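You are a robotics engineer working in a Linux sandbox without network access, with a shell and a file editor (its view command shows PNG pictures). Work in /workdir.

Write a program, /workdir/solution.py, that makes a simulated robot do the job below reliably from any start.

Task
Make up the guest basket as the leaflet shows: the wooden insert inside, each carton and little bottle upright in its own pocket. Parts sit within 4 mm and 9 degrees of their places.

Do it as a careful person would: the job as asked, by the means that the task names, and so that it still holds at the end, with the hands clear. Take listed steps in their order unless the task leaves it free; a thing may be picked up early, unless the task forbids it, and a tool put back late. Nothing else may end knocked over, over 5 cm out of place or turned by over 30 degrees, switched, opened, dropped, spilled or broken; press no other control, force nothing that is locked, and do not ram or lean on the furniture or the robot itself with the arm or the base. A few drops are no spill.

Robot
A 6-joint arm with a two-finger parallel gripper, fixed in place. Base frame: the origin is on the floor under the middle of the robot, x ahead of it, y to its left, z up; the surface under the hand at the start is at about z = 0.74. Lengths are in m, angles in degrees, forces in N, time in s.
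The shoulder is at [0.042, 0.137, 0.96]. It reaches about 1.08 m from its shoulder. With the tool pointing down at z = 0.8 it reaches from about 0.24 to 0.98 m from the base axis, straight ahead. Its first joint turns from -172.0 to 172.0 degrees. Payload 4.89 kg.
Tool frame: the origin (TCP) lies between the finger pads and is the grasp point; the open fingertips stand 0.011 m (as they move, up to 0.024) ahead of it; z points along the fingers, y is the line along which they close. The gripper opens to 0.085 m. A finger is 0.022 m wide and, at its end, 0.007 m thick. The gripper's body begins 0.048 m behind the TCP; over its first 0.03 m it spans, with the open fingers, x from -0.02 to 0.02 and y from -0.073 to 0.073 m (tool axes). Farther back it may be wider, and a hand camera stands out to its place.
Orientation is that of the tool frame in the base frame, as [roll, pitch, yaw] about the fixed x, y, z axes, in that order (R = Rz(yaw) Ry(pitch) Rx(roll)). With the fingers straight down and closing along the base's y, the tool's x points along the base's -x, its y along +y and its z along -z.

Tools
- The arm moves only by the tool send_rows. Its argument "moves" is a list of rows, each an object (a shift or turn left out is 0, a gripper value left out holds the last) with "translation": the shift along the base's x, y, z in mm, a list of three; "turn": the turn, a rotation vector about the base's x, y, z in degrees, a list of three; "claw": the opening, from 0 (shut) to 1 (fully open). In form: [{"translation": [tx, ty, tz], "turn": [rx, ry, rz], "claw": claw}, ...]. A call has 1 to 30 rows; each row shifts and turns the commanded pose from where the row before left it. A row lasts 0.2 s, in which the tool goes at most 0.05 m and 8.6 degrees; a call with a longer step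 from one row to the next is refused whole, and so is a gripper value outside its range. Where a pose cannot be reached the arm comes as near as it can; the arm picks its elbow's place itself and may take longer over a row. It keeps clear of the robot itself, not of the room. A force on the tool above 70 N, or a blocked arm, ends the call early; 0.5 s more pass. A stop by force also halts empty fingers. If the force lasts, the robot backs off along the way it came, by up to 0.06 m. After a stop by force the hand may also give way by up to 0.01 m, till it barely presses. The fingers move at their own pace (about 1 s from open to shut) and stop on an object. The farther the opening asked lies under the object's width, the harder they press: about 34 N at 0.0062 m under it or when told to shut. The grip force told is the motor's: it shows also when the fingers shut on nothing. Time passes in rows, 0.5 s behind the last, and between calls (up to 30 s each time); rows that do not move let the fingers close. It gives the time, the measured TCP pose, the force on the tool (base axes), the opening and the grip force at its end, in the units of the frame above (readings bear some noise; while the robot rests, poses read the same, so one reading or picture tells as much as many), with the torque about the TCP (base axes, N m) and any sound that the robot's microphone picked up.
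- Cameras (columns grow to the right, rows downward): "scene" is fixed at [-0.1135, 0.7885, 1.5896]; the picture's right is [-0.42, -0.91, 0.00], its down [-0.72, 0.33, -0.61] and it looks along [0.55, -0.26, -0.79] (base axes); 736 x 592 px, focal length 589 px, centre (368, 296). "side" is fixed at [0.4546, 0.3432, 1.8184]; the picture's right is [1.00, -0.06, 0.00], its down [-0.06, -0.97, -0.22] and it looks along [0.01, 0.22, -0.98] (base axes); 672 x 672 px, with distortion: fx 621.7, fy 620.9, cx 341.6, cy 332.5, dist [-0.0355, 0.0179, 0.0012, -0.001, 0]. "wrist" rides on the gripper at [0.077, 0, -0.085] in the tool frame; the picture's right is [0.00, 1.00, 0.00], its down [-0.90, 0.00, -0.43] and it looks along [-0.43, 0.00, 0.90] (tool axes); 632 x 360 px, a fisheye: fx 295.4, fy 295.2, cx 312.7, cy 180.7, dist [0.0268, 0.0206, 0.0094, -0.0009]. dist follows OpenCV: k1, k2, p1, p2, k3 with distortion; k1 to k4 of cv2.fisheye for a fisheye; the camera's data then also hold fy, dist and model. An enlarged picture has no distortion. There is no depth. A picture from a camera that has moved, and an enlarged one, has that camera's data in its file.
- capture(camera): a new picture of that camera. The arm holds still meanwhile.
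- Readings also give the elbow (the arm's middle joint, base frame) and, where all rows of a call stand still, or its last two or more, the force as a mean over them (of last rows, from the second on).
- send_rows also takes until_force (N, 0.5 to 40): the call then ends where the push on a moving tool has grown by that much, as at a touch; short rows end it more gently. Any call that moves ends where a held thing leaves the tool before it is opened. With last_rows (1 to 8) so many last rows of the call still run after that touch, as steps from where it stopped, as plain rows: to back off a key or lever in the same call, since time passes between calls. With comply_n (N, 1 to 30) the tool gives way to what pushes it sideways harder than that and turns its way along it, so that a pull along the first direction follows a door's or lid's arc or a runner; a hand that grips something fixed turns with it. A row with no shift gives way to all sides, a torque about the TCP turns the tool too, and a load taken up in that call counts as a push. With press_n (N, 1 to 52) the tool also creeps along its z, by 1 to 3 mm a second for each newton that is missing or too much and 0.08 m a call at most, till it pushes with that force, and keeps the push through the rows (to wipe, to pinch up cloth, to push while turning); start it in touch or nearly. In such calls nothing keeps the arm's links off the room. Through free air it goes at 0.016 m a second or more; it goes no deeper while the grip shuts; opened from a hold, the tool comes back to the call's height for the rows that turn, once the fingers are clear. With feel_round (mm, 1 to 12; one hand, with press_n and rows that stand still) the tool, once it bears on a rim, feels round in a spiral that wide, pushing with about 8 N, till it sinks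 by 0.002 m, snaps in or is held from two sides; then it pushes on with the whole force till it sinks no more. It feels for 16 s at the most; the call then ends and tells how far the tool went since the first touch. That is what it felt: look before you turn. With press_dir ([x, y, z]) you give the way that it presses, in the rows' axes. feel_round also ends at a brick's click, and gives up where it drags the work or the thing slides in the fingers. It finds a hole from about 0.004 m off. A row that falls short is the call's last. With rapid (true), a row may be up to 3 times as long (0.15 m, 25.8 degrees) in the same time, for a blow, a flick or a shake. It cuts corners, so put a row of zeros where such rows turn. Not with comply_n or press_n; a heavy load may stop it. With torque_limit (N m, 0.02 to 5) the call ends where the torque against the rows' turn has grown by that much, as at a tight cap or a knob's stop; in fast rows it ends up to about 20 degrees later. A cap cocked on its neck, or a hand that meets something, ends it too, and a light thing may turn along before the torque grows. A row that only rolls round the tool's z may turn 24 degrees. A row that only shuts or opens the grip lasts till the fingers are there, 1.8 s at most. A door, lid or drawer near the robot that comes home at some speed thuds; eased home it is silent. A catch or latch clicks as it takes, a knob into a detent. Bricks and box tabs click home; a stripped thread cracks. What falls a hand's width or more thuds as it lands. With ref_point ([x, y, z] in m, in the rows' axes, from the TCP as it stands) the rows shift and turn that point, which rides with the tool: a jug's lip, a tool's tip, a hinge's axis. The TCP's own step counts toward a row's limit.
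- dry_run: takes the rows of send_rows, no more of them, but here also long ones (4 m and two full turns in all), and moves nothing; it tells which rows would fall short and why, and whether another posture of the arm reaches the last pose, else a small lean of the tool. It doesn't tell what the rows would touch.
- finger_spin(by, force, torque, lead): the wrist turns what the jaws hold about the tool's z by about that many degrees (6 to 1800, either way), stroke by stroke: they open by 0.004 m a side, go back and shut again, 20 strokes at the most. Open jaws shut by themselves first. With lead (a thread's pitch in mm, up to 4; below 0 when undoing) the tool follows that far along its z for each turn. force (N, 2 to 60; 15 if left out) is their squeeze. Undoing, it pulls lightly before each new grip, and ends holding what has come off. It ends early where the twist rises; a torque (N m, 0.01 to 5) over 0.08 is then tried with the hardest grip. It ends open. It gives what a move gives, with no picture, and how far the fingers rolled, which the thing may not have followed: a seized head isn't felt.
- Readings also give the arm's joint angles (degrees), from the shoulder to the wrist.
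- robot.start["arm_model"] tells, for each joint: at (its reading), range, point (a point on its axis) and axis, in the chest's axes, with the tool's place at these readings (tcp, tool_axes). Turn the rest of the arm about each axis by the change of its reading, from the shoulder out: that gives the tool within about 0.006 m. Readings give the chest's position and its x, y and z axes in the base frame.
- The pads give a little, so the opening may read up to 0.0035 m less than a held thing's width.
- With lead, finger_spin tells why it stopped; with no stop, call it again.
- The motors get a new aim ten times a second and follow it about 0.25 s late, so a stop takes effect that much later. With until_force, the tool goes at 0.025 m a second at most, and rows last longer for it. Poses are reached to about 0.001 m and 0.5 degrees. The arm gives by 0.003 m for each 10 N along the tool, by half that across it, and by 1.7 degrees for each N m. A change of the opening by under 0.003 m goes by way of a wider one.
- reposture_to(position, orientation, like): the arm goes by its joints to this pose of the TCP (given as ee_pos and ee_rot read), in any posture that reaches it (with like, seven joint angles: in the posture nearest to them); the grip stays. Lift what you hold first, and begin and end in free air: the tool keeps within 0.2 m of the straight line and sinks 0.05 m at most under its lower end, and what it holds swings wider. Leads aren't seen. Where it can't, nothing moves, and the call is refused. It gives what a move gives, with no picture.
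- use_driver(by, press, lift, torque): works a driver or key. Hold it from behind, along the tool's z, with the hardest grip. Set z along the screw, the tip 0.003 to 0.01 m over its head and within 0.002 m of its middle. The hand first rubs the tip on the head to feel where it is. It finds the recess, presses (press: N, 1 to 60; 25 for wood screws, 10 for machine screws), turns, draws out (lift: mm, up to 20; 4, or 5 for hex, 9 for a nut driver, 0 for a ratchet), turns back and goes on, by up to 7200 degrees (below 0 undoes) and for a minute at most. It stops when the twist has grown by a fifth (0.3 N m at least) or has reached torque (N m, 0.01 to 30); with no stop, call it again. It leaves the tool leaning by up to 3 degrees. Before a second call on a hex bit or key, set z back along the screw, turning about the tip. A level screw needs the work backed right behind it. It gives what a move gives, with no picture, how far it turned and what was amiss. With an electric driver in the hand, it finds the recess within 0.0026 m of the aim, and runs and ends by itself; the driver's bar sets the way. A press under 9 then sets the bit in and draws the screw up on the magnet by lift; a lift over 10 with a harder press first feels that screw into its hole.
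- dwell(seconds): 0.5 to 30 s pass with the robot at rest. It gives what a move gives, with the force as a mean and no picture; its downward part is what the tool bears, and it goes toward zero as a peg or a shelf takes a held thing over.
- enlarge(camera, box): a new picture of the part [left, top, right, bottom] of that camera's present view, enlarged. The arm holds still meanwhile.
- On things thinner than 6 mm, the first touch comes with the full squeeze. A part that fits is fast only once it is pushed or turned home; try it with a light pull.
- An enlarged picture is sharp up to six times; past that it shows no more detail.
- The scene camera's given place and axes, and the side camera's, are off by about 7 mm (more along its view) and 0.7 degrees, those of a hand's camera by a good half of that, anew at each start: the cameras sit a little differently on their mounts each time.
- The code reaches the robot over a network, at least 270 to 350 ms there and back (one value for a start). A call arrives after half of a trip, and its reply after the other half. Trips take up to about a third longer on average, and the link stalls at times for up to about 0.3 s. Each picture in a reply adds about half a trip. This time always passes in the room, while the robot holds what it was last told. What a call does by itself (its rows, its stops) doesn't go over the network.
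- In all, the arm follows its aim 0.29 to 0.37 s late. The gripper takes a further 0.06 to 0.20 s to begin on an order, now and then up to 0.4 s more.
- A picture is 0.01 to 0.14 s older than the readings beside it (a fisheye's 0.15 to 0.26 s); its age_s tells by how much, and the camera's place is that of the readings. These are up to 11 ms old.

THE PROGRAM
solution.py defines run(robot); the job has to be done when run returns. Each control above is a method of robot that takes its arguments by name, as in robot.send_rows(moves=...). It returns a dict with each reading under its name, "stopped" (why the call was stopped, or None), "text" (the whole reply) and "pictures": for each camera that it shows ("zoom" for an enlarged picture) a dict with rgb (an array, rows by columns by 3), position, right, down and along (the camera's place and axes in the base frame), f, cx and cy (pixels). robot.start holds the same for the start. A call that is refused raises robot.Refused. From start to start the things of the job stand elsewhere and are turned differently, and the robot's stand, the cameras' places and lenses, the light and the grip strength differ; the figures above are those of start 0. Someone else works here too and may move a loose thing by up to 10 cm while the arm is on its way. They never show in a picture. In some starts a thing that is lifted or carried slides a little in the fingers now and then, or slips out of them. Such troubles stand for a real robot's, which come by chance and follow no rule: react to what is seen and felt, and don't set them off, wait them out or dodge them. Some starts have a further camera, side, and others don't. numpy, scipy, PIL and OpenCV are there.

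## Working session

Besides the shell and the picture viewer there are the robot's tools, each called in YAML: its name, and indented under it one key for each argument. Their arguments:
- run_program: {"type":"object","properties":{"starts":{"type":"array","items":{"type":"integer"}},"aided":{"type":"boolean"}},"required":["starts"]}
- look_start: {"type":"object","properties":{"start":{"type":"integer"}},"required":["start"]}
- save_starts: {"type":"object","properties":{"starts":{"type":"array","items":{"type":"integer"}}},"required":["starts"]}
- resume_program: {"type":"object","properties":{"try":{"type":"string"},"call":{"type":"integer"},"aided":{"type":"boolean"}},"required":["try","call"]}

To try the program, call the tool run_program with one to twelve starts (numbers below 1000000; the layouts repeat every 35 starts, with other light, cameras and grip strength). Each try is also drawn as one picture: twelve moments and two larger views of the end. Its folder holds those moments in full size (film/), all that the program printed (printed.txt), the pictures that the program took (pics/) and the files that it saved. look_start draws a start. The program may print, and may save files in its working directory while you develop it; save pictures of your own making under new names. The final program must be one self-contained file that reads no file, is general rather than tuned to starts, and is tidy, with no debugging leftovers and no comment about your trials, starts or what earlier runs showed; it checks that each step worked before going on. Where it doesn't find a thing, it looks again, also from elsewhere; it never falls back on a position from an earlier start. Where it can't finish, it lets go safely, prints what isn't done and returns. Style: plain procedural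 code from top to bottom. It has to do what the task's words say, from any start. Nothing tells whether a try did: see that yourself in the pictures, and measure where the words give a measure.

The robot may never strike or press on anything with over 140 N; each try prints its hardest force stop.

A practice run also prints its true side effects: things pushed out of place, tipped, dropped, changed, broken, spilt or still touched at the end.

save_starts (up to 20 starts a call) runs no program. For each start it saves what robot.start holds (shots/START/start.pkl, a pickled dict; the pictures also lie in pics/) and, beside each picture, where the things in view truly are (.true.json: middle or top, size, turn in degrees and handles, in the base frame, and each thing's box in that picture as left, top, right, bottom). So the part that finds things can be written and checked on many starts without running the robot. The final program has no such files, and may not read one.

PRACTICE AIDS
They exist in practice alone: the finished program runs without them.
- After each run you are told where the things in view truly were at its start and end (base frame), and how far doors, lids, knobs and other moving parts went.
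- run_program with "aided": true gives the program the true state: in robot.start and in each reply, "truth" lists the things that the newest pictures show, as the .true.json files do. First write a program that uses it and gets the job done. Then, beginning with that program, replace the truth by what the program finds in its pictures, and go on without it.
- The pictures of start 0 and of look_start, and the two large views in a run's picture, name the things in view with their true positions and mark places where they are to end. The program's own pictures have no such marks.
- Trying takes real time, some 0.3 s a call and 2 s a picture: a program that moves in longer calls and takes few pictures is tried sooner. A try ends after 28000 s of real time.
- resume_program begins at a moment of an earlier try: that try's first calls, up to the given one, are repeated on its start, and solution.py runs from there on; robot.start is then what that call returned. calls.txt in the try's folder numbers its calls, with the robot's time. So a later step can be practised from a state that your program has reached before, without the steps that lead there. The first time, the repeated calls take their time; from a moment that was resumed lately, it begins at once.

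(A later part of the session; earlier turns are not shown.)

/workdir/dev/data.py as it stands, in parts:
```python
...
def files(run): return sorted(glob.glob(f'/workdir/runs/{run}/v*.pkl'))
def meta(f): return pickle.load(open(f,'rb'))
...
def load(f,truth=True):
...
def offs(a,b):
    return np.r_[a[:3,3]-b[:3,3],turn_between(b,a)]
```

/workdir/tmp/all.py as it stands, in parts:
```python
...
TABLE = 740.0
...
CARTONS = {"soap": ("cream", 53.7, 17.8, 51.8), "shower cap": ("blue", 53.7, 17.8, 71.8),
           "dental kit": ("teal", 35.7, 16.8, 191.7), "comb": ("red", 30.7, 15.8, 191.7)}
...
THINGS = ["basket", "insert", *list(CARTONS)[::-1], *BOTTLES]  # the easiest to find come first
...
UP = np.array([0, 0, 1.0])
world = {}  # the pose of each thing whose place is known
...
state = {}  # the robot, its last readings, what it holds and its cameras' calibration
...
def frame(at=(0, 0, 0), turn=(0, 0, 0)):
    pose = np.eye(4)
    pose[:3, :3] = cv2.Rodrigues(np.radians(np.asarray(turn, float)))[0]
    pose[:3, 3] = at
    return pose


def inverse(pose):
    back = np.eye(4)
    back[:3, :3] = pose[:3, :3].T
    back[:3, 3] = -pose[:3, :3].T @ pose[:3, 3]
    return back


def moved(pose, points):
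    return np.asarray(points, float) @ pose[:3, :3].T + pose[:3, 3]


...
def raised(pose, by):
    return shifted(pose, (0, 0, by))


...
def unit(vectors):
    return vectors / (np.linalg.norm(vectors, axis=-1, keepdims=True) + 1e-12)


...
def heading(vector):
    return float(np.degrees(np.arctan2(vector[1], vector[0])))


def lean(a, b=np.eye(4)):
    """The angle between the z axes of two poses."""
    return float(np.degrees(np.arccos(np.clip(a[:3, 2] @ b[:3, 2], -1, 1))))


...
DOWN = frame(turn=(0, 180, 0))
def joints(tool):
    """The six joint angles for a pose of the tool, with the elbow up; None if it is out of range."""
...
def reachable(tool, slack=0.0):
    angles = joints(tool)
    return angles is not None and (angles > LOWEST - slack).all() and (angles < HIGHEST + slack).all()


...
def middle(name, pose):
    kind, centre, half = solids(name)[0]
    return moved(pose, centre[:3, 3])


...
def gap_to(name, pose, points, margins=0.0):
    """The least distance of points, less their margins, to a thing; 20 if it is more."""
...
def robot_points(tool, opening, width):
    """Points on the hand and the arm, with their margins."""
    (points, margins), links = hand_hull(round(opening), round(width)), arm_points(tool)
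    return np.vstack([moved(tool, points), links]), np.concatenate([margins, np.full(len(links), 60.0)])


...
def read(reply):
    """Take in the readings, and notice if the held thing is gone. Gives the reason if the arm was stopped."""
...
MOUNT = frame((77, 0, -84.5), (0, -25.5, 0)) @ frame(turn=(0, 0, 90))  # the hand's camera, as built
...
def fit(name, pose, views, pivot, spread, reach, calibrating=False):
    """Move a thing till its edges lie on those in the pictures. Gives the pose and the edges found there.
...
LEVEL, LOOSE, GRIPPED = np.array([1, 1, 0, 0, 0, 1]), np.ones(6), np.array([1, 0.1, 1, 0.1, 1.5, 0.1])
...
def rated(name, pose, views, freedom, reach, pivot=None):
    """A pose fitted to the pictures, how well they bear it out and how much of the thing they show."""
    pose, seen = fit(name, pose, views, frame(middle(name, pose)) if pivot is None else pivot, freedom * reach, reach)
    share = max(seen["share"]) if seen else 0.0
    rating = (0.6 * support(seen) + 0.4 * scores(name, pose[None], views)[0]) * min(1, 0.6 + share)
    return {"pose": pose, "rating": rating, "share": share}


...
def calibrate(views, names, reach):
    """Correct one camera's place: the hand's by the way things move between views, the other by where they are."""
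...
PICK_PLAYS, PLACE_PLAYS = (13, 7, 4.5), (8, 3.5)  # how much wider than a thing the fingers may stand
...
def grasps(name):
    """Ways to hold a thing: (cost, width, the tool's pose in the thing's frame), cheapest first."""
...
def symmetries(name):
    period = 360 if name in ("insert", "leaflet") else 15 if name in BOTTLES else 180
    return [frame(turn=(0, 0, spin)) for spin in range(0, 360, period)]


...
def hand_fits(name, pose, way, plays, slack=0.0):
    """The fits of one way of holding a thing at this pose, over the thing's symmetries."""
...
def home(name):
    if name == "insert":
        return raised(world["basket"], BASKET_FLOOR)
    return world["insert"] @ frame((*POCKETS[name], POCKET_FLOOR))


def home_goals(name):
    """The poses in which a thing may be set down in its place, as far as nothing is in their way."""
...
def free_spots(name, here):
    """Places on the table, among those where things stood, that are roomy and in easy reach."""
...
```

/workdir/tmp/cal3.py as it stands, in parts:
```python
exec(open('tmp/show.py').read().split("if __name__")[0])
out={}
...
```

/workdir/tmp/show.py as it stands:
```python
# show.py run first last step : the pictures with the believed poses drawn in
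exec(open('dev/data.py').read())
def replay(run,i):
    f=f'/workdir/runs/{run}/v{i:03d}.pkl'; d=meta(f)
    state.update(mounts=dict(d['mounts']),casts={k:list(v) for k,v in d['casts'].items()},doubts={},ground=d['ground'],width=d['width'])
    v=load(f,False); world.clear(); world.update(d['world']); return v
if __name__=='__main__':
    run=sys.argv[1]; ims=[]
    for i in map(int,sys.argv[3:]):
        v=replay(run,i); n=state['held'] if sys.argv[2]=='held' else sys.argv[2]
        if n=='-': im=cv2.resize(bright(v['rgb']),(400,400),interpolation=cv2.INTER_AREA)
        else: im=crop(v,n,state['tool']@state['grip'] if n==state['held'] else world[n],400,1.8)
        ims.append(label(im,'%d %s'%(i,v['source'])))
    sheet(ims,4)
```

run_program:
  starts: [0,33,10,21,19,5,2,27]
  aided: true

```text
start 0: the program ran to its end; ended at 122 s after 47 calls; force stops 0; side effects: none; picture: runs/018_start0/film.png
truly, at the start (base frame, m): guest basket middle [0.331, 0.509, 0.784], turned 42.0 degrees; wooden insert middle [0.551, 0.697, 0.773], turned 168.0 degrees; guest soap carton middle [0.795, 0.534, 0.766], turned -25.0 degrees; shower cap carton middle [0.801, 0.309, 0.776], turned 144.0 degrees; dental kit carton middle [0.566, 0.417, 0.748], turned 28.0 degrees; comb carton middle [0.671, 0.501, 0.748], turned 16.0 degrees; guest shampoo miniature middle [0.312, 0.728, 0.767], turned 72.0 degrees; guest conditioner miniature middle [0.38, 0.761, 0.767], turned 102.0 degrees; guest bath gel miniature middle [0.177, 0.841, 0.767], turned -32.0 degrees; guest lotion miniature middle [0.218, 0.881, 0.767], turned -39.0 degrees
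truly, at the end (base frame, m): guest basket middle [0.331, 0.509, 0.784], turned 42.0 degrees; wooden insert middle [0.551, 0.697, 0.773], turned 168.0 degrees; guest soap carton middle [0.795, 0.534, 0.766], turned -25.0 degrees; shower cap carton middle [0.801, 0.309, 0.776], turned 144.0 degrees; dental kit carton middle [0.566, 0.417, 0.748], turned 28.0 degrees; comb carton middle [0.671, 0.501, 0.748], turned 16.0 degrees; guest shampoo miniature middle [0.312, 0.728, 0.767], turned 72.0 degrees; guest conditioner miniature middle [0.38, 0.761, 0.767], turned 102.0 degrees; guest bath gel miniature middle [0.177, 0.841, 0.767], turned -32.0 degrees; guest lotion miniature middle [0.218, 0.881, 0.767], turned -39.0 degrees; leaflet middle [0.743, 0.855, 0.873], turned -44.0 degrees

start 33: the program ran to its end; ended at 60 s after 28 calls; force stops 0; side effects: none; picture: runs/018_start33/film.png
truly, at the start (base frame, m): guest basket middle [0.573, 0.56, 0.784], turned -41.0 degrees; wooden insert middle [0.378, 0.955, 0.773], turned -143.0 degrees; guest soap carton middle [0.908, 0.321, 0.766], turned 113.0 degrees; shower cap carton middle [0.703, 0.685, 0.776], turned -117.0 degrees; dental kit carton middle [0.642, 0.273, 0.748], turned 31.0 degrees; comb carton middle [0.747, 0.37, 0.748], turned 71.0 degrees; guest shampoo miniature middle [0.336, 0.579, 0.767], turned -128.0 degrees; guest conditioner miniature middle [0.38, 0.642, 0.767], turned 47.0 degrees; guest bath gel miniature middle [0.158, 0.72, 0.767], turned 172.0 degrees; guest lotion miniature middle [0.282, 0.546, 0.767], turned -52.0 degrees
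truly, at the end (base frame, m): guest basket middle [0.573, 0.56, 0.784], turned -41.0 degrees; wooden insert middle [0.378, 0.955, 0.773], turned -143.0 degrees; guest soap carton middle [0.908, 0.321, 0.766], turned 113.0 degrees; shower cap carton middle [0.703, 0.685, 0.776], turned -117.0 degrees; dental kit carton middle [0.642, 0.273, 0.748], turned 31.0 degrees; comb carton middle [0.747, 0.37, 0.748], turned 71.0 degrees; guest shampoo miniature middle [0.336, 0.579, 0.767], turned -128.0 degrees; guest conditioner miniature middle [0.38, 0.642, 0.767], turned 47.0 degrees; guest bath gel miniature middle [0.158, 0.72, 0.767], turned 172.0 degrees; guest lotion miniature middle [0.282, 0.546, 0.767], turned -52.0 degrees

start 10: the program ran to its end; ended at 123 s after 50 calls; force stops 0; side effects: none; picture: runs/018_start10/film.png
truly, at the start (base frame, m): guest basket middle [0.397, 0.441, 0.784], turned -139.0 degrees; wooden insert middle [0.307, 0.694, 0.773], turned 32.0 degrees; guest soap carton middle [0.536, 0.556, 0.766], turned 42.0 degrees; shower cap carton middle [0.574, 0.495, 0.776], turned -68.0 degrees; dental kit carton middle [0.535, 0.254, 0.748], turned 45.0 degrees; comb carton middle [0.67, 0.325, 0.748], turned 61.0 degrees; guest shampoo miniature middle [0.259, 0.548, 0.767], turned -49.0 degrees; guest conditioner miniature middle [0.053, 0.698, 0.767], turned 113.0 degrees; guest bath gel miniature middle [0.253, 0.868, 0.767], turned 31.0 degrees; guest lotion miniature middle [0.197, 0.581, 0.767], turned 157.0 degrees
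truly, at the end (base frame, m): guest basket middle [0.397, 0.441, 0.784], turned -139.0 degrees; wooden insert middle [0.307, 0.694, 0.773], turned 32.0 degrees; guest soap carton middle [0.536, 0.556, 0.766], turned 42.0 degrees; shower cap carton middle [0.574, 0.495, 0.776], turned -68.0 degrees; dental kit carton middle [0.535, 0.254, 0.748], turned 45.0 degrees; comb carton middle [0.67, 0.325, 0.748], turned 61.0 degrees; guest shampoo miniature middle [0.259, 0.548, 0.767], turned -49.0 degrees; guest conditioner miniature middle [0.053, 0.698, 0.767], turned 113.0 degrees; guest bath gel miniature middle [0.253, 0.868, 0.767], turned 31.0 degrees; guest lotion miniature middle [0.197, 0.581, 0.767], turned 157.0 degrees; leaflet middle [0.606, 0.79, 0.873], turned -58.0 degrees

start 21: the program ran to its end; ended at 88 s after 37 calls; force stops 0; side effects: none; picture: runs/018_start21/film.png
truly, at the start (base frame, m): guest basket middle [0.528, 0.662, 0.784], turned 26.0 degrees; wooden insert middle [0.41, 0.904, 0.773], turned -52.0 degrees; guest soap carton middle [0.736, 0.588, 0.766], turned -156.0 degrees; shower cap carton middle [0.974, 0.529, 0.776], turned 13.0 degrees; dental kit carton middle [0.606, 0.351, 0.748], turned 31.0 degrees; comb carton middle [0.771, 0.449, 0.748], turned 83.0 degrees; guest shampoo miniature middle [0.294, 0.599, 0.767], turned -101.0 degrees; guest conditioner miniature middle [0.246, 0.926, 0.767], turned -83.0 degrees; guest bath gel miniature middle [0.264, 0.682, 0.767], turned 141.0 degrees; guest lotion miniature middle [0.203, 0.779, 0.767], turned -36.0 degrees
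truly, at the end (base frame, m): guest basket middle [0.528, 0.662, 0.784], turned 26.0 degrees; wooden insert middle [0.41, 0.904, 0.773], turned -52.0 degrees; guest soap carton middle [0.736, 0.588, 0.766], turned -156.0 degrees; shower cap carton middle [0.974, 0.529, 0.776], turned 13.0 degrees; dental kit carton middle [0.606, 0.351, 0.748], turned 31.0 degrees; comb carton middle [0.771, 0.449, 0.748], turned 83.0 degrees; guest shampoo miniature middle [0.294, 0.599, 0.767], turned -101.0 degrees; guest conditioner miniature middle [0.246, 0.926, 0.767], turned -83.0 degrees; guest bath gel miniature middle [0.264, 0.682, 0.767], turned 141.0 degrees; guest lotion miniature middle [0.203, 0.779, 0.767], turned -36.0 degrees; leaflet middle [0.849, 0.793, 0.873], turned -44.0 degrees

start 19: the program ran to its end; ended at 97 s after 41 calls; force stops 0; side effects: none; picture: runs/018_start19/film.png
truly, at the start (base frame, m): guest basket middle [0.355, 0.539, 0.784], turned -135.0 degrees; wooden insert middle [0.161, 0.866, 0.773], turned 80.0 degrees; guest soap carton middle [0.818, 0.599, 0.766], turned 26.0 degrees; shower cap carton middle [0.498, 0.346, 0.776], turned -148.0 degrees; dental kit carton middle [0.55, 0.401, 0.748], turned 50.0 degrees; comb carton middle [0.689, 0.492, 0.748], turned 29.0 degrees; guest shampoo miniature middle [0.434, 0.726, 0.767], turned 23.0 degrees; guest conditioner miniature middle [0.181, 0.623, 0.767], turned -175.0 degrees; guest bath gel miniature middle [0.238, 0.704, 0.767], turned -132.0 degrees; guest lotion miniature middle [0.108, 0.528, 0.767], turned 118.0 degrees
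truly, at the end (base frame, m): guest basket middle [0.355, 0.539, 0.784], turned -135.0 degrees; wooden insert middle [0.161, 0.866, 0.773], turned 80.0 degrees; guest soap carton middle [0.818, 0.599, 0.766], turned 26.0 degrees; shower cap carton middle [0.498, 0.346, 0.776], turned -148.0 degrees; dental kit carton middle [0.55, 0.401, 0.748], turned 50.0 degrees; comb carton middle [0.689, 0.492, 0.748], turned 29.0 degrees; guest shampoo miniature middle [0.434, 0.726, 0.767], turned 23.0 degrees; guest conditioner miniature middle [0.181, 0.623, 0.767], turned -175.0 degrees; guest bath gel miniature middle [0.238, 0.704, 0.767], turned -132.0 degrees; guest lotion miniature middle [0.108, 0.528, 0.767], turned 118.0 degrees; leaflet middle [0.638, 0.79, 0.873], turned -47.0 degrees

start 5: the program ran to its end; ended at 62 s after 29 calls; force stops 0; side effects: none; picture: runs/018_start5/film.png
truly, at the start (base frame, m): guest basket middle [0.6, 0.622, 0.784], turned 119.0 degrees; wooden insert middle [0.429, 0.934, 0.773], turned 86.0 degrees; guest soap carton middle [0.594, 0.311, 0.766], turned 10.0 degrees; shower cap carton middle [0.828, 0.474, 0.776], turned -84.0 degrees; dental kit carton middle [0.723, 0.306, 0.748], turned 48.0 degrees; comb carton middle [0.767, 0.363, 0.748], turned 45.0 degrees; guest shampoo miniature middle [0.337, 0.637, 0.767], turned -158.0 degrees; guest conditioner miniature middle [0.42, 0.729, 0.767], turned 129.0 degrees; guest bath gel miniature middle [0.245, 0.535, 0.767], turned 100.0 degrees; guest lotion miniature middle [0.289, 0.661, 0.767], turned -166.0 degrees
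truly, at the end (base frame, m): guest basket middle [0.6, 0.622, 0.784], turned 119.0 degrees; wooden insert middle [0.429, 0.934, 0.773], turned 86.0 degrees; guest soap carton middle [0.594, 0.311, 0.766], turned 10.0 degrees; shower cap carton middle [0.828, 0.474, 0.776], turned -84.0 degrees; dental kit carton middle [0.723, 0.306, 0.748], turned 48.0 degrees; comb carton middle [0.767, 0.363, 0.748], turned 45.0 degrees; guest shampoo miniature middle [0.337, 0.637, 0.767], turned -158.0 degrees; guest conditioner miniature middle [0.42, 0.729, 0.767], turned 129.0 degrees; guest bath gel miniature middle [0.245, 0.535, 0.767], turned 100.0 degrees; guest lotion miniature middle [0.289, 0.661, 0.767], turned -166.0 degrees

start 2: the program ran to its end; ended at 120 s after 48 calls; force stops 0; side effects: none; picture: runs/018_start2/film.png
truly, at the start (base frame, m): guest basket middle [0.559, 0.612, 0.784], turned -42.0 degrees; wooden insert middle [0.38, 0.811, 0.773], turned -33.0 degrees; guest soap carton middle [0.449, 0.464, 0.766], turned -26.0 degrees; shower cap carton middle [0.733, 0.435, 0.776], turned 132.0 degrees; dental kit carton middle [0.543, 0.341, 0.748], turned 32.0 degrees; comb carton middle [0.724, 0.368, 0.748], turned 48.0 degrees; guest shampoo miniature middle [0.169, 0.811, 0.767], turned 50.0 degrees; guest conditioner miniature middle [0.321, 0.941, 0.767], turned 57.0 degrees; guest bath gel miniature middle [0.351, 0.59, 0.767], turned -75.0 degrees; guest lotion miniature middle [0.251, 0.941, 0.767], turned -139.0 degrees
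truly, at the end (base frame, m): guest basket middle [0.559, 0.612, 0.784], turned -42.0 degrees; wooden insert middle [0.38, 0.811, 0.773], turned -33.0 degrees; guest soap carton middle [0.449, 0.464, 0.766], turned -26.0 degrees; shower cap carton middle [0.733, 0.435, 0.776], turned 132.0 degrees; dental kit carton middle [0.543, 0.341, 0.748], turned 32.0 degrees; comb carton middle [0.724, 0.368, 0.748], turned 48.0 degrees; guest shampoo miniature middle [0.169, 0.811, 0.767], turned 50.0 degrees; guest conditioner miniature middle [0.321, 0.941, 0.767], turned 57.0 degrees; guest bath gel miniature middle [0.351, 0.59, 0.767], turned -75.0 degrees; guest lotion miniature middle [0.251, 0.941, 0.767], turned -139.0 degrees; leaflet middle [0.737, 0.785, 0.873], turned -42.0 degrees

start 27: the program ran to its end; ended at 86 s after 36 calls; force stops 0; side effects: none; picture: runs/018_start27/film.png
truly, at the start (base frame, m): guest basket middle [0.436, 0.63, 0.784], turned 39.0 degrees; wooden insert middle [0.33, 0.932, 0.773], turned -147.0 degrees; guest soap carton middle [0.364, 0.353, 0.766], turned -95.0 degrees; shower cap carton middle [0.748, 0.362, 0.776], turned 84.0 degrees; dental kit carton middle [0.571, 0.368, 0.748], turned 36.0 degrees; comb carton middle [0.612, 0.459, 0.748], turned 60.0 degrees; guest shampoo miniature middle [0.248, 0.472, 0.767], turned -151.0 degrees; guest conditioner miniature middle [0.302, 0.717, 0.767], turned -165.0 degrees; guest bath gel miniature middle [0.175, 0.909, 0.767], turned -115.0 degrees; guest lotion miniature middle [0.247, 0.657, 0.767], turned 54.0 degrees
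truly, at the end (base frame, m): guest basket middle [0.436, 0.63, 0.784], turned 39.0 degrees; wooden insert middle [0.33, 0.932, 0.773], turned -147.0 degrees; guest soap carton middle [0.364, 0.353, 0.766], turned -95.0 degrees; shower cap carton middle [0.748, 0.362, 0.776], turned 84.0 degrees; dental kit carton middle [0.571, 0.368, 0.748], turned 36.0 degrees; comb carton middle [0.612, 0.459, 0.748], turned 60.0 degrees; guest shampoo miniature middle [0.248, 0.472, 0.767], turned -151.0 degrees; guest conditioner miniature middle [0.302, 0.717, 0.767], turned -165.0 degrees; guest bath gel miniature middle [0.175, 0.909, 0.767], turned -115.0 degrees; guest lotion miniature middle [0.247, 0.657, 0.767], turned 54.0 degrees
```

```bash
cd /workdir && export OMP_NUM_THREADS=1 OPENBLAS_NUM_THREADS=1 && cat > tmp/cal4.py <<'E'
exec(open('tmp/show.py').read().split("if __name__")[0])
import re
def werr(a,b): return ' '.join(str((moved(a@inverse(b),p)-p).round(1)) for p in [(0,0,0),(0,0,160),(0,0,450)])
def getrun(run):
    F=files(run); M=[meta(f) for f in F]; V=[replay(run,i) for i in range(len(F))]
    cal=[(m[1],int(m[2]),int(m[3]),int(m[4]),int(m[5])) for m in re.finditer(r'cal (\w+) (\d+) (-?\d+) (\d+) (\d+)',open(f'runs/{run}/log.txt').read())]
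    return M,V,cal
if __name__=='__main__':
  for run in sys.argv[1:]:
    M,V,cal=getrun(run); S=[v for v,d in zip(V,M) if 'survey' in d['tag']]; used=dict(M[-1]['mounts']); W=dict(M[-1]['world'])
    def reset(): state['mounts']=dict(used); world.clear(); world.update(W)
    print(run,[c[:4] for c in cal] if len(cal)<12 else 'all')
    reset(); allv=S+[V[c[4]] for c in cal]
    for r in (3,1.5): calibrate(allv,THINGS,r)
    ref=state['mounts']['wrist']; pickle.dump((dict(state['mounts']),dict(world)),open(f'tmp/ref_{run}.pkl','wb'))
    print('  ref-nom',offs(inverse(MOUNT)@ref,np.eye(4)).round(1),' survey err',werr(used['wrist'],ref))
    print('  per view',*[(rated('insert',world['insert'],[V[c[4]]],LEVEL,2)['pose']-world['insert'])[:2,3].round(1) for c in cal if c[0]=='insert'])
    for key in ((260,80),(180,80),(220,55)):
        sub=[V[c[4]] for c in cal if c[0]=='insert' and (c[1],c[3])==key]
        if len(sub)<2: continue
        reset(); calibrate(S,THINGS,2); d=state['doubts']['wrist']
        if key[0]==260: print('  doubt',np.sqrt(np.diag(d@d.T)).round(2))
        p=fit('insert',world['insert'],sub,frame(middle('insert',world['insert'])),LEVEL*5,3,True)[0]; a=werr(state['mounts']['wrist'],ref)
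        reset(); calibrate(sub,['insert'],3); b=werr(state['mounts']['wrist'],ref)
        print('  ',key,len(sub),'seq',a,'| alone',b)
E
timeout 550 python3 -u tmp/cal4.py 018_start{0,10,2,19,21,27}
```

```text
018_start0 [('insert', 260, -120, 80), ('insert', 260, 120, 80), ('insert', 180, -120, 80), ('insert', 180, 120, 80), ('insert', 220, -120, 55), ('insert', 220, 0, 55), ('insert', 220, 120, 55), ('soap', 180, -120, 70), ('soap', 180, 120, 70)]
  ref-nom [ 1.  -2.5 -5.5  0.1  0.2 -0.4]  survey err [-0.4 -0.4  0.1] [-0.3 -0.2  0.1] [-0.1  0.   0.1]
  per view [-0.  -0.2] [-0.2 -0.1] [-0.2  0.1] [ 0.1 -0. ] [ 0.3 -0. ] [ 0.2 -0. ] [-0.2  0. ]
  doubt [0.21 0.29 0.1  0.03 0.02 0.01]
   (260, 80) 2 seq [ 0.1 -0.2  0.1] [ 0.1 -0.1  0.1] [-0.   0.   0.1] | alone [ 0.2 -0.2 -0.1] [ 0.2 -0.1 -0.1] [ 0.1  0.1 -0.1]
   (180, 80) 2 seq [-0.2 -0.   0.1] [-0.2  0.   0.1] [-0.1  0.1  0.1] | alone [-0.1  0.   0. ] [-0.2  0.   0. ] [-0.4 -0.   0. ]
   (220, 55) 3 seq [ 0.  -0.1  0. ] [ 0. -0.  0.] [-0.   0.1  0. ] | alone [ 0.4 -0.1 -0.1] [ 0.  -0.  -0.1] [-0.5  0.2 -0.1]
018_start10 all
  ref-nom [ 1.8 -0.8 -7.2  0.1  0.   0.1]  survey err [-0.7  0.6  0.1] [-0.4  0.3  0.1] [ 0.1 -0.1  0.1]
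  per view [-0.2 -0.1] [ 0.3 -0.2] [-0.1 -0.2] [0.  0.1] [-0.2  0.1] [ 0.1 -0.1] [0.  0.2] [0.1 0. ] [-0.3  0.1]
  doubt [0.24 0.34 0.14 0.03 0.02 0.01]
   (260, 80) 3 seq [-0.2  0.3  0.1] [-0.1  0.2  0.1] [ 0.2 -0.1  0.1] | alone [0.2 0.2 0.2] [-0.1  0.1  0.2] [-0.5 -0.2  0.2]
   (180, 80) 3 seq [-0.1 -0.1  0.1] [-0.  -0.1  0.1] [ 0.2 -0.1  0.1] | alone [ 0.  -0.1  0.1] [-0.1 -0.1  0.1] [-0.5 -0.1  0.1]
   (220, 55) 3 seq [-0.1  0.1 -0. ] [ 0.   0.1 -0. ] [ 0.2 -0.1 -0. ] | alone [ 0.2  0.2 -0. ] [-0.  0. -0.] [-0.4 -0.3 -0. ]
018_start2 [('insert', 260, -120, 80), ('insert', 260, 120, 80), ('insert', 180, -120, 80), ('insert', 180, 120, 80), ('insert', 220, -100, 55), ('insert', 220, 0, 55), ('insert', 220, 100, 55), ('soap', 180, -120, 70), ('soap', 180, 0, 70), ('soap', 180, 120, 70)]
  ref-nom [-0.8  0.8  1.8  0.3  0.2  0.1]  survey err [ 0.6  0.1 -0.1] [ 0.4  0.  -0.1] [ 0.1  0.  -0.1]
  per view [-0.1 -0.3] [ 0.  -0.1] [-0.1 -0.1] [0.  0.1] [0.2 0. ] [0.  0.4] [-0.1 -0.3]
  doubt [0.19 0.29 0.1  0.03 0.02 0.01]
   (260, 80) 2 seq [ 0.1  0.2 -0.1] [ 0.1  0.1 -0.1] [ 0.1  0.  -0.1] | alone [0.3 0.2 0.2] [-0.1  0.2  0.2] [-0.6  0.1  0.2]
   (180, 80) 2 seq [0.  0.2 0. ] [0.  0.1 0. ] [0. 0. 0.] | alone [0.1 0.2 0.2] [-0.2  0.1  0.2] [-0.9 -0.1  0.2]
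   (220, 55) 3 seq [ 0.3 -0.2 -0.1] [ 0.2 -0.2 -0.1] [ 0.1 -0.  -0.1] | alone [ 0.3 -0.1  0.1] [ 0.1 -0.3  0.1] [-0.3 -0.6  0.1]
018_start19 [('insert', 260, -120, 80), ('insert', 260, 120, 80), ('insert', 180, -120, 80), ('insert', 180, 120, 80), ('insert', 220, -100, 55), ('insert', 220, 0, 55), ('insert', 220, 100, 55)]
  ref-nom [-0.8 -0.3 -0.7  0.1  0.   0.1]  survey err [-0.1  0.   0.1] [-0.1  0.   0.1] [-0.1 -0.   0.1]
  per view [-0.   0.1] [-0.   0.1] [-0.1  0. ] [ 0.  -0.2] [0. 0.] [0.2 0.1] [-0.1 -0.2]
  doubt [0.2  0.25 0.1  0.02 0.02 0.01]
   (260, 80) 2 seq [0.  0.1 0.1] [-0.   0.   0.1] [-0.1 -0.   0.1] | alone [ 0.1 -0.2 -0.2] [ 0.1  0.  -0.2] [ 0.   0.5 -0.2]
   (180, 80) 2 seq [-0.1 -0.1  0.1] [-0.1 -0.1  0.1] [-0.1 -0.   0.1] | alone [-0.1 -0.2  0. ] [-0.1 -0.   0. ] [-0.3  0.3  0. ]
   (220, 55) 3 seq [0.1 0.  0. ] [0. 0. 0.] [-0. -0.  0.] | alone [ 0.3  0.1 -0.1] [ 0.  -0.  -0.1] [-0.5 -0.1 -0.1]
018_start21 [('insert', 260, -160, 80), ('insert', 180, -140, 80), ('insert', 180, 140, 80), ('insert', 220, 0, 55), ('soap', 180, -120, 70), ('soap', 180, 120, 70)]
  ref-nom [ 3.6  0.5 -2.6  0.2  0.2  0. ]  survey err [ 0.4 -0.1  0.3] [ 0.2 -0.   0.3] [-0.1  0.   0.3]
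  per view [ 0.  -0.1] [-0.  -0.1] [-0.1  0. ] [-0. -0.]
   (180, 80) 2 seq [0.1 0.1 0. ] [0.1 0.1 0. ] [-0.1  0.1  0. ] | alone [ 0.3  0.2 -0.1] [ 0.   0.  -0.1] [-0.5 -0.2 -0.1]
018_start27 [('insert', 180, -140, 80), ('insert', 180, 140, 80), ('insert', 220, 0, 55), ('soap', 180, -120, 70), ('soap', 180, 0, 70), ('soap', 180, 120, 70)]
  ref-nom [-2.6 -3.4  2.2  0.4  0.2  0.4]  survey err [-0.  -0.  -0.1] [-0.1  0.  -0.1] [-0.1  0.1 -0.1]
  per view [-0.1 -0.2] [-0. -0.] [0. 0.]
   (180, 80) 2 seq [ 0.   0.1 -0.1] [ 0.   0.1 -0.1] [-0.1  0.1 -0.1] | alone [ 0.1  0.2 -0.1] [-0.1  0.1 -0.1] [-0.4 -0.1 -0.1]
```

```bash
cd /workdir && export OMP_NUM_THREADS=1 OPENBLAS_NUM_THREADS=1 && timeout 100 python3 -u tmp/cal4.py 018_start{33,5} | grep -v 'per view'; cat > tmp/cal5.py <<'E'
exec(open('tmp/cal4.py').read().split("if __name__=='__main__':\n  for")[0])
for run in sys.argv[1:]:
    M,V,cal=getrun(run); used=dict(M[-1]['mounts']); W0=dict(M[-1]['world']); R,W=pickle.load(open(f'tmp/ref_{run}.pkl','rb'))
    Z=[v for v,d in zip(V,M) if d['source']=='scene']; O=Z[0]; Z=Z[1:]; S=[v for v,d in zip(V,M) if 'survey' in d['tag']]
    c=W['basket'][:3,3]
    def serr(a,b):
        d=unit(c-b[:3,3]); out=[]
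        for p in (c,c+200*UP):
            e=moved(a@inverse(b),p)-p; out.append((e@b[:3,:3]).round(1))
        return '%s %s'%tuple(out)
    def reset(w): state['mounts']=dict(used); world.clear(); world.update(w)
    reset(W); state['mounts']['wrist']=R['wrist']
    for n in THINGS: world[n]=rated(n,world[n],S,LEVEL,2)['pose'] if n not in('insert','soap') else world[n]
    W=dict(world)
    for r in (3,1.5): calibrate(Z,THINGS,r)
    ref=state['mounts']['scene']; d=state['doubts']['scene']
    print(run,'used',serr(used['scene'],ref),'doubt',np.sqrt(np.diag(d@d.T)).round(2))
    print('   resid',*['%s%s'%(n[:4],(rated(n,W[n],Z,LEVEL,2)['pose']-W[n])[:2,3].round(1)) for n in THINGS])
    reset(W0); calibrate(Z,THINGS,3); print('   zoom, old world',serr(state['mounts']['scene'],ref))
    reset(W); calibrate(Z,['insert','basket',*CARTONS],3); print('   no bottles',serr(state['mounts']['scene'],ref))
    reset(W); calibrate(Z,THINGS[1:],3); print('   no basket',serr(state['mounts']['scene'],ref))
    pickle.dump((dict(wrist=R['wrist'],scene=ref),W),open(f'tmp/ref2_{run}.pkl','wb'))
E
timeout 450 python3 -u tmp/cal5.py 018_start{0,10,2,19,21,33}
```

```text
018_start33 [('soap', 180, -120, 70), ('soap', 180, 120, 70)]
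  ref-nom [ 2.7 -0.3 -0.9  0.1 -0.4  0. ]  survey err [ 1.4 -0.9  0.2] [ 1.  -0.7  0.2] [ 0.2 -0.2  0.2]
018_start5 [('soap', 180, -120, 70), ('soap', 180, 0, 70), ('soap', 180, 120, 70)]
  ref-nom [-1.1 -3.   0.8  0.1  0.1  0.3]  survey err [ 0.3 -0.2 -0.2] [ 0.3 -0.2 -0.2] [ 0.2 -0.1 -0.2]
018_start0 used [-0.3 -0.1  1.8] [-1.2  0.   1.7] doubt [0.57 0.58 0.28 0.03 0.03 0.02]
   resid bask[-0.7 -0.4] inse[ 0.9 -0.1] comb[ 0.3 -0.1] dent[-0.1 -0.2] show[ 0.3 -0.3] soap[ 1.  -0.3] sham[-0.2  0.3] cond[0.  0.1] bath[-0.7  0.2] loti[-0.7  0.4]
   zoom, old world [-0.   0.1  0. ] [-0.1  0.1  0. ]
   no bottles [ 0.2  0.5 -1.3] [ 0.3  0.6 -1.4]
   no basket [ 0.2 -0.1 -1.2] [-0.  -0.2 -1.1]
018_start10 used [ 0.2 -0.1  2.2] [-0.5  0.3  1.8] doubt [0.8  0.73 0.32 0.03 0.03 0.03]
   resid bask[-0.3 -0. ] inse[ 0.5 -0.2] comb[0.1 0.6] dent[-0.2  0.2] show[0.4 0.1] soap[ 0.3 -0.3] sham[ 0.2 -0.2] cond[-0.7 -0.1] bath[0.2 0.5] loti[-0.2 -0.3]
   zoom, old world [ 0.2 -0.1  0.4] [ 0.1 -0.1  0.4]
   no bottles [ 0.   0.2 -1.5] [-0.1  0.6 -1.8]
   no basket [ 0.1 -0.1 -1.1] [-0.4  0.1 -1.3]
018_start2 used [ 0.1 -0.1 -1.1] [ 0.3 -0.1 -1.1] doubt [0.48 0.38 0.27 0.02 0.03 0.02]
   resid bask[-1.4  0. ] inse[0.3 0. ] comb[0.2 0.2] dent[ 0.2 -0. ] show[ 0.2 -0. ] soap[ 0.2 -0.4] sham[-0.2  0.4] cond[0.2 0. ] bath[ 0.2 -0.2] loti[ 0.  -0.1]
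   zoom, old world [ 0.  -0.  -0.2] [ 0.  -0.  -0.1]
   no bottles [-0.1 -0.  -1.9] [-0.1 -0.1 -1.8]
   no basket [ 0.1 -0.  -1.3] [ 0.2 -0.  -1.3]
018_start19 used [-0.1 -0.  -0.3] [-0.9  0.2 -0.4] doubt [1.09 0.94 0.49 0.03 0.03 0.02]
   resid bask[-0.5 -0.1] inse[0.7 0.2] comb[-0.4  0.1] dent[-0.3 -0.1] show[-0.  -0.1] soap[-0.3  0.5] sham[0.6 0.1] cond[-0.  -0.1] bath[ 0.2 -0.2] loti[-0.1 -0.6]
   zoom, old world [-0.1 -0.1 -0.2] [-0.2 -0.  -0.2]
   no bottles [ 0.2 -0.  -0.4] [ 0.4  0.1 -0.5]
   no basket [ 0.2 -0.1 -3.6] [-0.3 -0.2 -3.6]
018_start21 used [-0.1  0.2  0.5] [-0.6  0.2  0.4] doubt [0.6  0.51 0.33 0.02 0.03 0.02]
   resid bask[ 0.2 -0.1] inse[0.7 0.2] comb[-0.1  0.6] dent[-0.2  0. ] show[ 0.2 -0. ] soap[ 0.2 -0.1] sham[-0.2 -0.1] cond[-0.1  0.1] bath[-0.3 -0.3] loti[-0.4 -0.3]
   zoom, old world [-0.1  0.1 -0.1] [-0.1  0.  -0.1]
   no bottles [ 0.4  0.2 -1.4] [ 0.3  0.1 -1.3]
   no basket [ 0.1 -0.  -1. ] [-0.1 -0.1 -1. ]
018_start33 used [-0.2 -0.2 -1.1] [-0.3 -0.3 -1. ] doubt [0.76 0.64 0.33 0.03 0.04 0.02]
   resid bask[ 0.3 -0.7] inse[-0.  -1.2] comb[0.3 0.2] dent[3.1 2.1] show[-0.2  0.2] soap[ 0.5 -0.3] sham[-0.1  0.3] cond[-0.4  0.7] bath[0. 0.] loti[-0.3  0.4]
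   zoom, old world [-0.2  0.1 -0.3] [-0.4  0.1 -0.3]
   no bottles [-0.2 -0.2 -0.2] [-0.3 -0.2 -0.2]
   no basket [-0.2  0.1 -0.5] [-0.5  0.1 -0.6]
```

```bash
cd /workdir && grep -n -E 'basket|next|insert r' runs/017_start33/log.txt | cut -c1-150 | sed 's/  */ /g; s/tilt 0.0\/0//; s/of 1 ([0-9.]*)//' | sed -n '3,48p'
```

```text
5:[ 23.7 13 4] observe basket r 0.88 sh 1.00  change 0.0mm 0.0deg err [ 0.2 -0.5 0. ]  <take_stock #6
6:[ 23.7 13 4] observe insert r 0.81 sh 1.00  change 0.0mm 0.0deg err [0.4 1.8 0. ]  <take_stock #6
15:[ 23.7 13 10] observe basket r 0.88 sh 1.00  change 0.1mm 0.2deg err [ 0.1 -0.4 0. ]  <take_stock #6
16:[ 23.7 13 10] observe insert r 0.81 sh 1.00  change 0.5mm 0.1deg err [-0.1 1.6 0. ]  <take_stock #6
25:[ 23.7 13 11] next insert True 0
27:[ 42.0 16 13] observe insert r 0.67 sh 0.89  change 2.5mm 0.1deg err [ 0.4 -0.9 0. ]  <take #8
28:[ 47.2 19 14] observe insert r 0.71 sh 0.98  change 0.2mm 0.2deg err [ 0.3 -0.8 0. ]  <take #10
31:[ 60.6 25 15] grip insert r 0.63 sh 0.91 of 4 (0.63) change 1.9mm 0.4deg err [ 0.3 1. -0.8] tilt 0.4/0 <measure_held #12
32:[ 60.6 25 15] observe basket r 0.76 sh 0.53  change 1.2mm 0.8deg err [0.8 0.6 0. ]  <measure_held #12
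34:[ 66.5 29 15] grip insert r 0.62 sh 0.91 of 5 (0.62) change 0.1mm 0.3deg err [ 1. 1.1 -0.1] tilt 0.2/0 <measure_held #14
35:[ 66.5 29 16] observe basket r 0.75 sh 0.46  change 0.3mm 0.3deg err [0.5 0.6 0. ]  <measure_held #14
38:[ 80.2 36 16] observe insert r 0.83 sh 0.89  change 0.4mm 0.5deg err [0.7 0.2 0. ]  <let_go #16
39:[ 80.2 36 16] next shampoo True 0
46:[103.9 48 18] observe insert r 0.83 sh 0.76  change 0.6mm 0.1deg err [ 0.4 -0.3 0. ]  <measure_held #22
49:[110.8 52 19] observe insert r 0.78 sh 0.63  change 0.3mm 0.0deg err [ 0.4 -0. 0. ]  <measure_held #24
53:[118.2 57 19] observe insert r 0.78 sh 0.72  change 0.2mm 0.1deg err [0.5 0.1 0. ]  <measure_held #26
56:[123.6 61 20] observe insert r 0.76 sh 0.66  change 0.0mm 0.0deg err [0.5 0.1 0. ]  <measure_held #28
60:[131.1 66 21] observe insert r 0.78 sh 0.72  change 0.2mm 0.1deg err [0.3 0.3 0. ]  <measure_held #30
63:[136.3 70 21] observe insert r 0.76 sh 0.60  change 0.1mm 0.0deg err [0.4 0.4 0. ]  <measure_held #32
66:[150.4 78 22] observe insert r 0.86 sh 0.78  change 1.4mm 0.2deg err [-0.3 0.3 0. ]  <let_go #34
68:[150.4 78 22] next conditioner True 0
75:[172.1 90 24] observe insert r 0.78 sh 0.80  change 0.5mm 0.2deg err [0.2 0.1 0. ]  <measure_held #40
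78:[179.5 94 25] observe insert r 0.83 sh 0.68  change 0.8mm 0.1deg err [ 0.6 -0.5 0. ]  <measure_held #42
82:[187.1 99 26] observe insert r 0.74 sh 0.73  change 0.7mm 0.1deg err [ 0.6 -0.8 0. ]  <measure_held #44
85:[192.7 103 27] observe insert r 0.83 sh 0.68  change 0.7mm 0.3deg err [ 0.7 -0.1 0. ]  <measure_held #46
89:[201.5 108 28] observe insert r 0.73 sh 0.67  change 0.7mm 0.1deg err [ 0.4 -0.9 0. ]  <measure_held #48
94:[210.4 113 29] observe insert r 0.78 sh 0.68  change 2.3mm 0.9deg err [ 0.3 -0.8 0. ]  <measure_held #50
98:[220.6 119 30] observe insert r 0.83 sh 0.67  change 0.9mm 0.2deg err [ 0.5 -0.9 0. ]  <measure_held #52
102:[229.5 124 31] observe insert r 0.76 sh 0.68  change 0.9mm 0.3deg err [ 1.3 -1.4 0. ]  <measure_held #54
112:[266.3 141 40] next insert True 1
114:[270.9 144 41] observe insert r 0.79 sh 0.99  change 1.3mm 0.2deg err [ 0.1 -0.8 0. ]  <take #62
115:[276.6 147 42] observe insert r 0.76 sh 0.92  change 0.4mm 0.2deg err [-0. -1.3 0. ]  <take #64
120:[287.0 153 43] grip insert r 0.81 sh 0.87 of 4 (0.81) change 0.9mm 0.8deg err [-0.7 -1. -0. ] tilt 0.6/0 <measure_held #66
121:[287.0 153 43] observe basket r 0.77 sh 0.68  change 2.4mm 0.4deg err [-0.4 -1.3 0. ]  <measure_held #66
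124:[293.0 157 44] grip insert r 0.75 sh 0.87 of 3 (0.75) change 0.2mm 0.3deg err [-0.2 -0.7 0.6] tilt 0.2/1 <measure_held #68
125:[293.0 157 44] observe basket r 0.77 sh 0.71  change 0.1mm 0.1deg err [-0.3 -1.3 0. ]  <measure_held #68
129:[306.2 164 45] observe insert r 0.83 sh 0.98  change 0.9mm 0.5deg err [ 0.3 -0.6 0. ]  <let_go #70
130:[306.2 164 45] next shampoo True 1
132:[315.2 169 46] next conditioner True 1
139:[339.2 181 49] observe insert r 0.77 sh 0.78  change 0.9mm 0.0deg err [0.6 0.2 0. ]  <measure_held #79
142:[344.2 184 50] observe insert r 0.88 sh 0.83  change 0.4mm 0.0deg err [ 0.9 -0. 0. ]  <measure_held #81
145:[351.6 188 52] observe insert r 0.77 sh 0.65  change 0.8mm 0.2deg err [ 1.7 -0.5 0. ]  <measure_held #83
149:[360.6 193 53] observe insert r 0.78 sh 0.69  change 0.7mm 0.1deg err [ 1. -0.8 0. ]  <measure_held #85
152:[372.9 200 53] observe insert r 0.89 sh 0.94  change 0.8mm 0.1deg err [ 0.3 -0.3 0. ]  <let_go #87
154:[372.9 200 54] next bath gel True 0
161:[397.7 212 56] observe insert r 0.83 sh 0.84  change 1.3mm 0.5deg err [-1. 0. 0.]  <measure_held #93
```

```bash
cd /workdir && export OMP_NUM_THREADS=1 OPENBLAS_NUM_THREADS=1 && grep -E 'plan|next' runs/017_start19/log.txt | cut -c1-150 | sed 's/  */ /g' | tail -14; grep -h -A2 SLID runs/017*/log.txt | grep grip | cut -c1-130| sed 's/  */ /g'; cat tmp/plantest2.py
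```

```text
[243.8 129 34] plan lotion home cost 0.1 tilt 0 w 23.6 36.6 at [ 0. 0. 61.2] back [ 0. 0. 30.]
[286.0 152 38] next soap True 0
[286.0 152 59] plan NONE
[286.0 152 59] next soap True 3.5
[315.5 157 61] next soap True 4.0
[315.5 157 82] plan NONE
[315.5 157 82] next soap True 7.5
[346.4 162 84] next soap True 8.0
[346.4 162 105] plan NONE
[346.4 162 105] next soap True 11.5
[377.0 167 107] next soap True 12.0
[377.0 167 127] plan NONE
[377.0 167 127] next shower cap True 0
[377.0 167 127] plan shower cap home cost 0.9 tilt 0 w 17.8 30.8 at [ 0. 0. 88.] back [ 0. 0. 30.]
[407.6 216 53] grip dental kit r 0.83 sh 0.56 of 4 (0.83) change 4.4mm 0.9deg err [0.5 0.3 0.3] tilt 0.8/0 <measure_held #95
[555.4 273 67] grip comb r 0.78 sh 0.76 of 4 (0.78) change 3.8mm 2.2deg err [ 0.1 1.1 -0.1] tilt 4.1/4 <measure_held #124
[628.5 314 110] grip comb r 0.88 sh 0.78 of 4 (0.88) change 4.9mm 3.3deg err [-0.2 -0.5 -0.2] tilt 86.7/86 <measure_held #146
[273.3 140 33] grip soap r 0.75 sh 0.60 of 4 (0.75) change 4.8mm 9.0deg err [-0.3 0.6 -0.6] tilt 9.0/9 <measure_held #62
[479.7 240 65] grip comb r 0.77 sh 0.77 of 4 (0.77) change 4.5mm 0.1deg err [ 0.1 -0.3 -0.2] tilt 3.5/4 <measure_held #107
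[316.9 167 46] grip shower cap r 0.74 sh 0.72 of 4 (0.74) change 3.8mm 2.2deg err [-0.5 -0.2 -0.4] tilt 2.4/2 <measure_held #7
[356.3 187 51] grip dental kit r 0.77 sh 0.87 of 4 (0.59) change 11.2mm 6.6deg err [0.7 0.2 0.1] tilt 6.6/7 <measure_held #82
exec(open('dev/data.py').read())
NAMES={'guest basket':'basket','wooden insert':'insert','guest soap carton':'soap','shower cap carton':'shower cap','dental kit carton':'dental kit','comb carton':'comb','guest shampoo miniature':'shampoo','guest conditioner miniature':'conditioner','guest bath gel miniature':'bath gel','guest lotion miniature':'lotion','leaflet':'leaflet'}
def layout(i):
    world.clear(); lost.clear()
    for t in json.load(open(f'shots/{i}/pics/000_scene.true.json'))['things']:
        n=NAMES[t['name']]; world[n]=from_truth(n,t)
    d=pickle.load(open(f'shots/{i}/start.pkl','rb'))
    state.update(held=None,opening=85,tool=frame(np.array(d['ee_pos'])*1000)@DOWN)
    state['ground']=[middle(n,p)[:2] for n,p in world.items() if n!='leaflet']
def enact(p):
    n=p['name']; out=''
    t0=time.time(); r=route(raised(shifted(p['tool'],p['back']),100 if is_long(n) else 65))
    if r is None: out+=' NOROUTE1'
    state.update(tool=shifted(p['tool'],p['back']),held=n,grip=inverse(p['grasp']),width=p['width'],opening=p['width']); del world[n]
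    pl=plan_place(home_goals(n) if p['homeward'] else [(0,p['goal'])])
    if pl is None: out+=' NOPLACE'; world[n]=p['goal']; state['held']=None; return out
    r=route(raised(pl['tool'],CARRY-pl['pose'][2,3]))
    if r is None: out+=' NOROUTE2'
    world[n]=home(n) if p['homeward'] and is_long(n) else pl['pose']; state.update(held=None,tool=shifted(pl['tool'],pl['back']),opening=pl['opening'])
    if route(raised(state['tool'],70)) is None: out+=' NOROUTE3'
    state['tool']=raised(state['tool'],70)
    if time.time()-t0>2: out+=' route %.0fs'%(time.time()-t0)
    return out+(' slant' if p['back'][2]<29.9 or pl['back'][2]<29.9 else '')+(' tight%.1f/%.1f'%(p['opening']-p['width'],pl['opening']-p['width']) if p['opening']-p['width']<12 else '')
if __name__=='__main__':
  for i in map(int,sys.argv[1:]):
    layout(i); line='%d:'%i; T=time.time()
    for n in sum(STEPS,[]):
      for k in range(4):
        t0=time.time(); p=plan_next(n,True) or plan_clearing(n,True)
        if p is None: line+=' | %s NO PLAN'%n; world[n]=home(n); break
        line+=' | %s%s %.0f%s'%(p['name'][:4],'' if p['homeward'] else ' DETOUR',p['cost'],' (%.0fs)'%(time.time()-t0) if time.time()-t0>2 else '')+enact(p)
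        if p['homeward']: break
    print(line,'total %.0fs'%(time.time()-T))
```

```bash
cd /workdir && export OMP_NUM_THREADS=1 OPENBLAS_NUM_THREADS=1 && cat > tmp/p19.py <<'E'
exec(open('tmp/show.py').read().split("if __name__")[0])
run='017_start19'; M=[meta(f) for f in files(run)]
i=[k for k,d in enumerate(M) if d['clock']<=286.1][-1]; replay(run,i)
for n,p in world.items(): print(n,p[:3,3].round(0),round(heading(p[:3,0])),round(lean(p),1))
n='soap'
print('goals',len(home_goals(n)))
G=grasps(n); P=[w for w in G if hand_fits(n,world[n],w,PICK_PLAYS)]; Q=[w for w in G if hand_fits(n,home(n),w,PLACE_PLAYS)]
print(len(G),len(P),len(Q))
def d(w): return (round(w[0],1),w[1],round(lean(w[2],DOWN)),w[2][:3,3].round(0).tolist())
print([d(w) for w in P[:6]]); print([d(w) for w in Q[:12]])
print(free_spots(n,middle(n,world[n])))
E
timeout 300 python3 tmp/p19.py; timeout 200 python3 tmp/plantest2.py 19
```

```text
leaflet [570. 729. 740.] -47 0.0
basket [354. 539. 740.] 44 0.0
comb [736. 408. 748.] -151 90.0
dental kit [623. 338. 748.] -131 90.0
shower cap [498. 346. 740.] 32 0.0
soap [818. 599. 740.] -154 0.0
insert [355. 539. 745.] 44 0.0
shampoo [338. 489. 749.] 14 0.0
conditioner [378. 494. 749.] -31 0.0
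bath gel [400. 516. 749.] -1 0.0
lotion [405. 554. 749.] -1 0.0
goals 1
864 0 49
[]
[(0.3, 17.8, 0, [7.0, 0.0, 57.0]), (0.6, 17.8, 0, [7.0, 0.0, 60.0]), (0.7, 17.8, 0, [14.0, 0.0, 57.0]), (0.9, 17.8, 0, [7.0, 0.0, 65.0]), (1.0, 17.8, 0, [14.0, 0.0, 60.0]), (1.1, 17.8, 0, [7.0, 0.0, 68.0]), (1.1, 17.8, 0, [7.0, 0.0, 48.0]), (1.3, 17.8, 0, [14.0, 0.0, 65.0]), (1.4, 17.8, 0, [7.0, 0.0, 53.0]), (1.4, 17.8, 15, [10.0, 0.0, 57.0]), (1.5, 17.8, 0, [14.0, 0.0, 68.0]), (1.5, 17.8, 0, [14.0, 0.0, 48.0])]
[array([557.59, 615.56, 740.  ]), array([557.59, 525.56, 740.  ]), array([497.59, 675.56, 740.  ]), array([617.59, 465.56, 740.  ]), array([377.59, 765.56, 740.  ])]
19: | inse 2 | sham 0 | cond 0 | bath 0 | loti 0 | soap DETOUR 4 (4s) | soap 3 | show 1 | dent 7 | comb 9 total 10s
```

```bash
cd /workdir && export OMP_NUM_THREADS=1 OPENBLAS_NUM_THREADS=1 && cat >> tmp/p19.py <<'E'
import collections
def why(kind):
    C=collections.Counter(); best=[]
    for c,w,g in kind(n):
        for s in symmetries(n):
            t=world[n]@s@g
            if t[2,2]>-0.45: C['tilt']+=1; continue
            if not reachable(t): C['reach']+=1; continue
            if not reachable(raised(t,110)): C['reach up']+=1; continue
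            pts,m=robot_points(t,w+4.5,w)
            if (pts[:,2]-m).min()<TABLE+1.2: C['table']+=1; continue
            if gap_to(n,world[n],pts,m)<0.7: C['self']+=1; continue
            gs={o:gap_to(o,world[o],pts,m) for o in world if o!=n}; o=min(gs,key=gs.get)
            C[o if gs[o]<1 else 'ok']+=1; best.append((round(gs[o],1),round(lean(t,DOWN)),w,round(joints(t)[2])))
    print(C,sorted(best)[::-1][:8])
why(grasps); why(pinches)
world['leaflet']=frame((567.8,724.5,740),(0,0,-47)); why(grasps); why(pinches)
print(moved(inverse(world['leaflet']),world['soap'][:3,3]))
E
timeout 300 python3 tmp/p19.py | tail -5
```

```text
Counter({'reach': 912, 'tilt': 576, 'leaflet': 138, 'table': 40, 'self': 38, 'reach up': 24}) [(-6.8, 45, 17.8, 63), (-7.2, 45, 17.8, 63), (-7.4, 30, 17.8, 55), (-7.6, 45, 17.8, 64), (-7.6, 30, 17.8, 55), (-7.6, 30, 17.8, 55), (-7.7, 45, 17.8, 62), (-7.7, 45, 17.8, 61)]
Counter({'tilt': 5484, 'reach': 1538, 'leaflet': 69, 'table': 54, 'self': 48, 'reach up': 7}) [(-6.4, 33, np.float64(17.8), 57), (-6.9, 39, np.float64(17.8), 62), (-7.3, 45, np.float64(17.8), 61), (-7.3, 33, np.float64(17.8), 58), (-7.3, 29, np.float64(17.8), 54), (-7.4, 37, np.float64(17.8), 62), (-7.5, 36, np.float64(17.8), 58), (-7.7, 49, np.float64(17.8), 67)]
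Counter({'reach': 912, 'tilt': 576, 'leaflet': 138, 'table': 40, 'self': 38, 'reach up': 24}) [(-7.3, 45, 17.8, 64), (-7.4, 45, 17.8, 63), (-7.7, 45, 17.8, 63), (-7.9, 45, 17.8, 65), (-8.1, 45, 17.8, 64), (-9.3, 45, 17.8, 63), (-9.6, 60, 17.8, 68), (-10.4, 45, 17.8, 62)]
Counter({'tilt': 5484, 'reach': 1538, 'leaflet': 69, 'table': 54, 'self': 48, 'reach up': 7}) [(-7.5, 39, np.float64(17.8), 62), (-7.9, 46, np.float64(17.8), 65), (-8.3, 37, np.float64(17.8), 62), (-8.8, 33, np.float64(17.8), 58), (-9.2, 48, np.float64(17.8), 63), (-9.6, 39, np.float64(17.8), 62), (-10.0, 60, np.float64(17.8), 66), (-10.2, 33, np.float64(17.8), 57)]
[262.64  97.85   0.  ]
```

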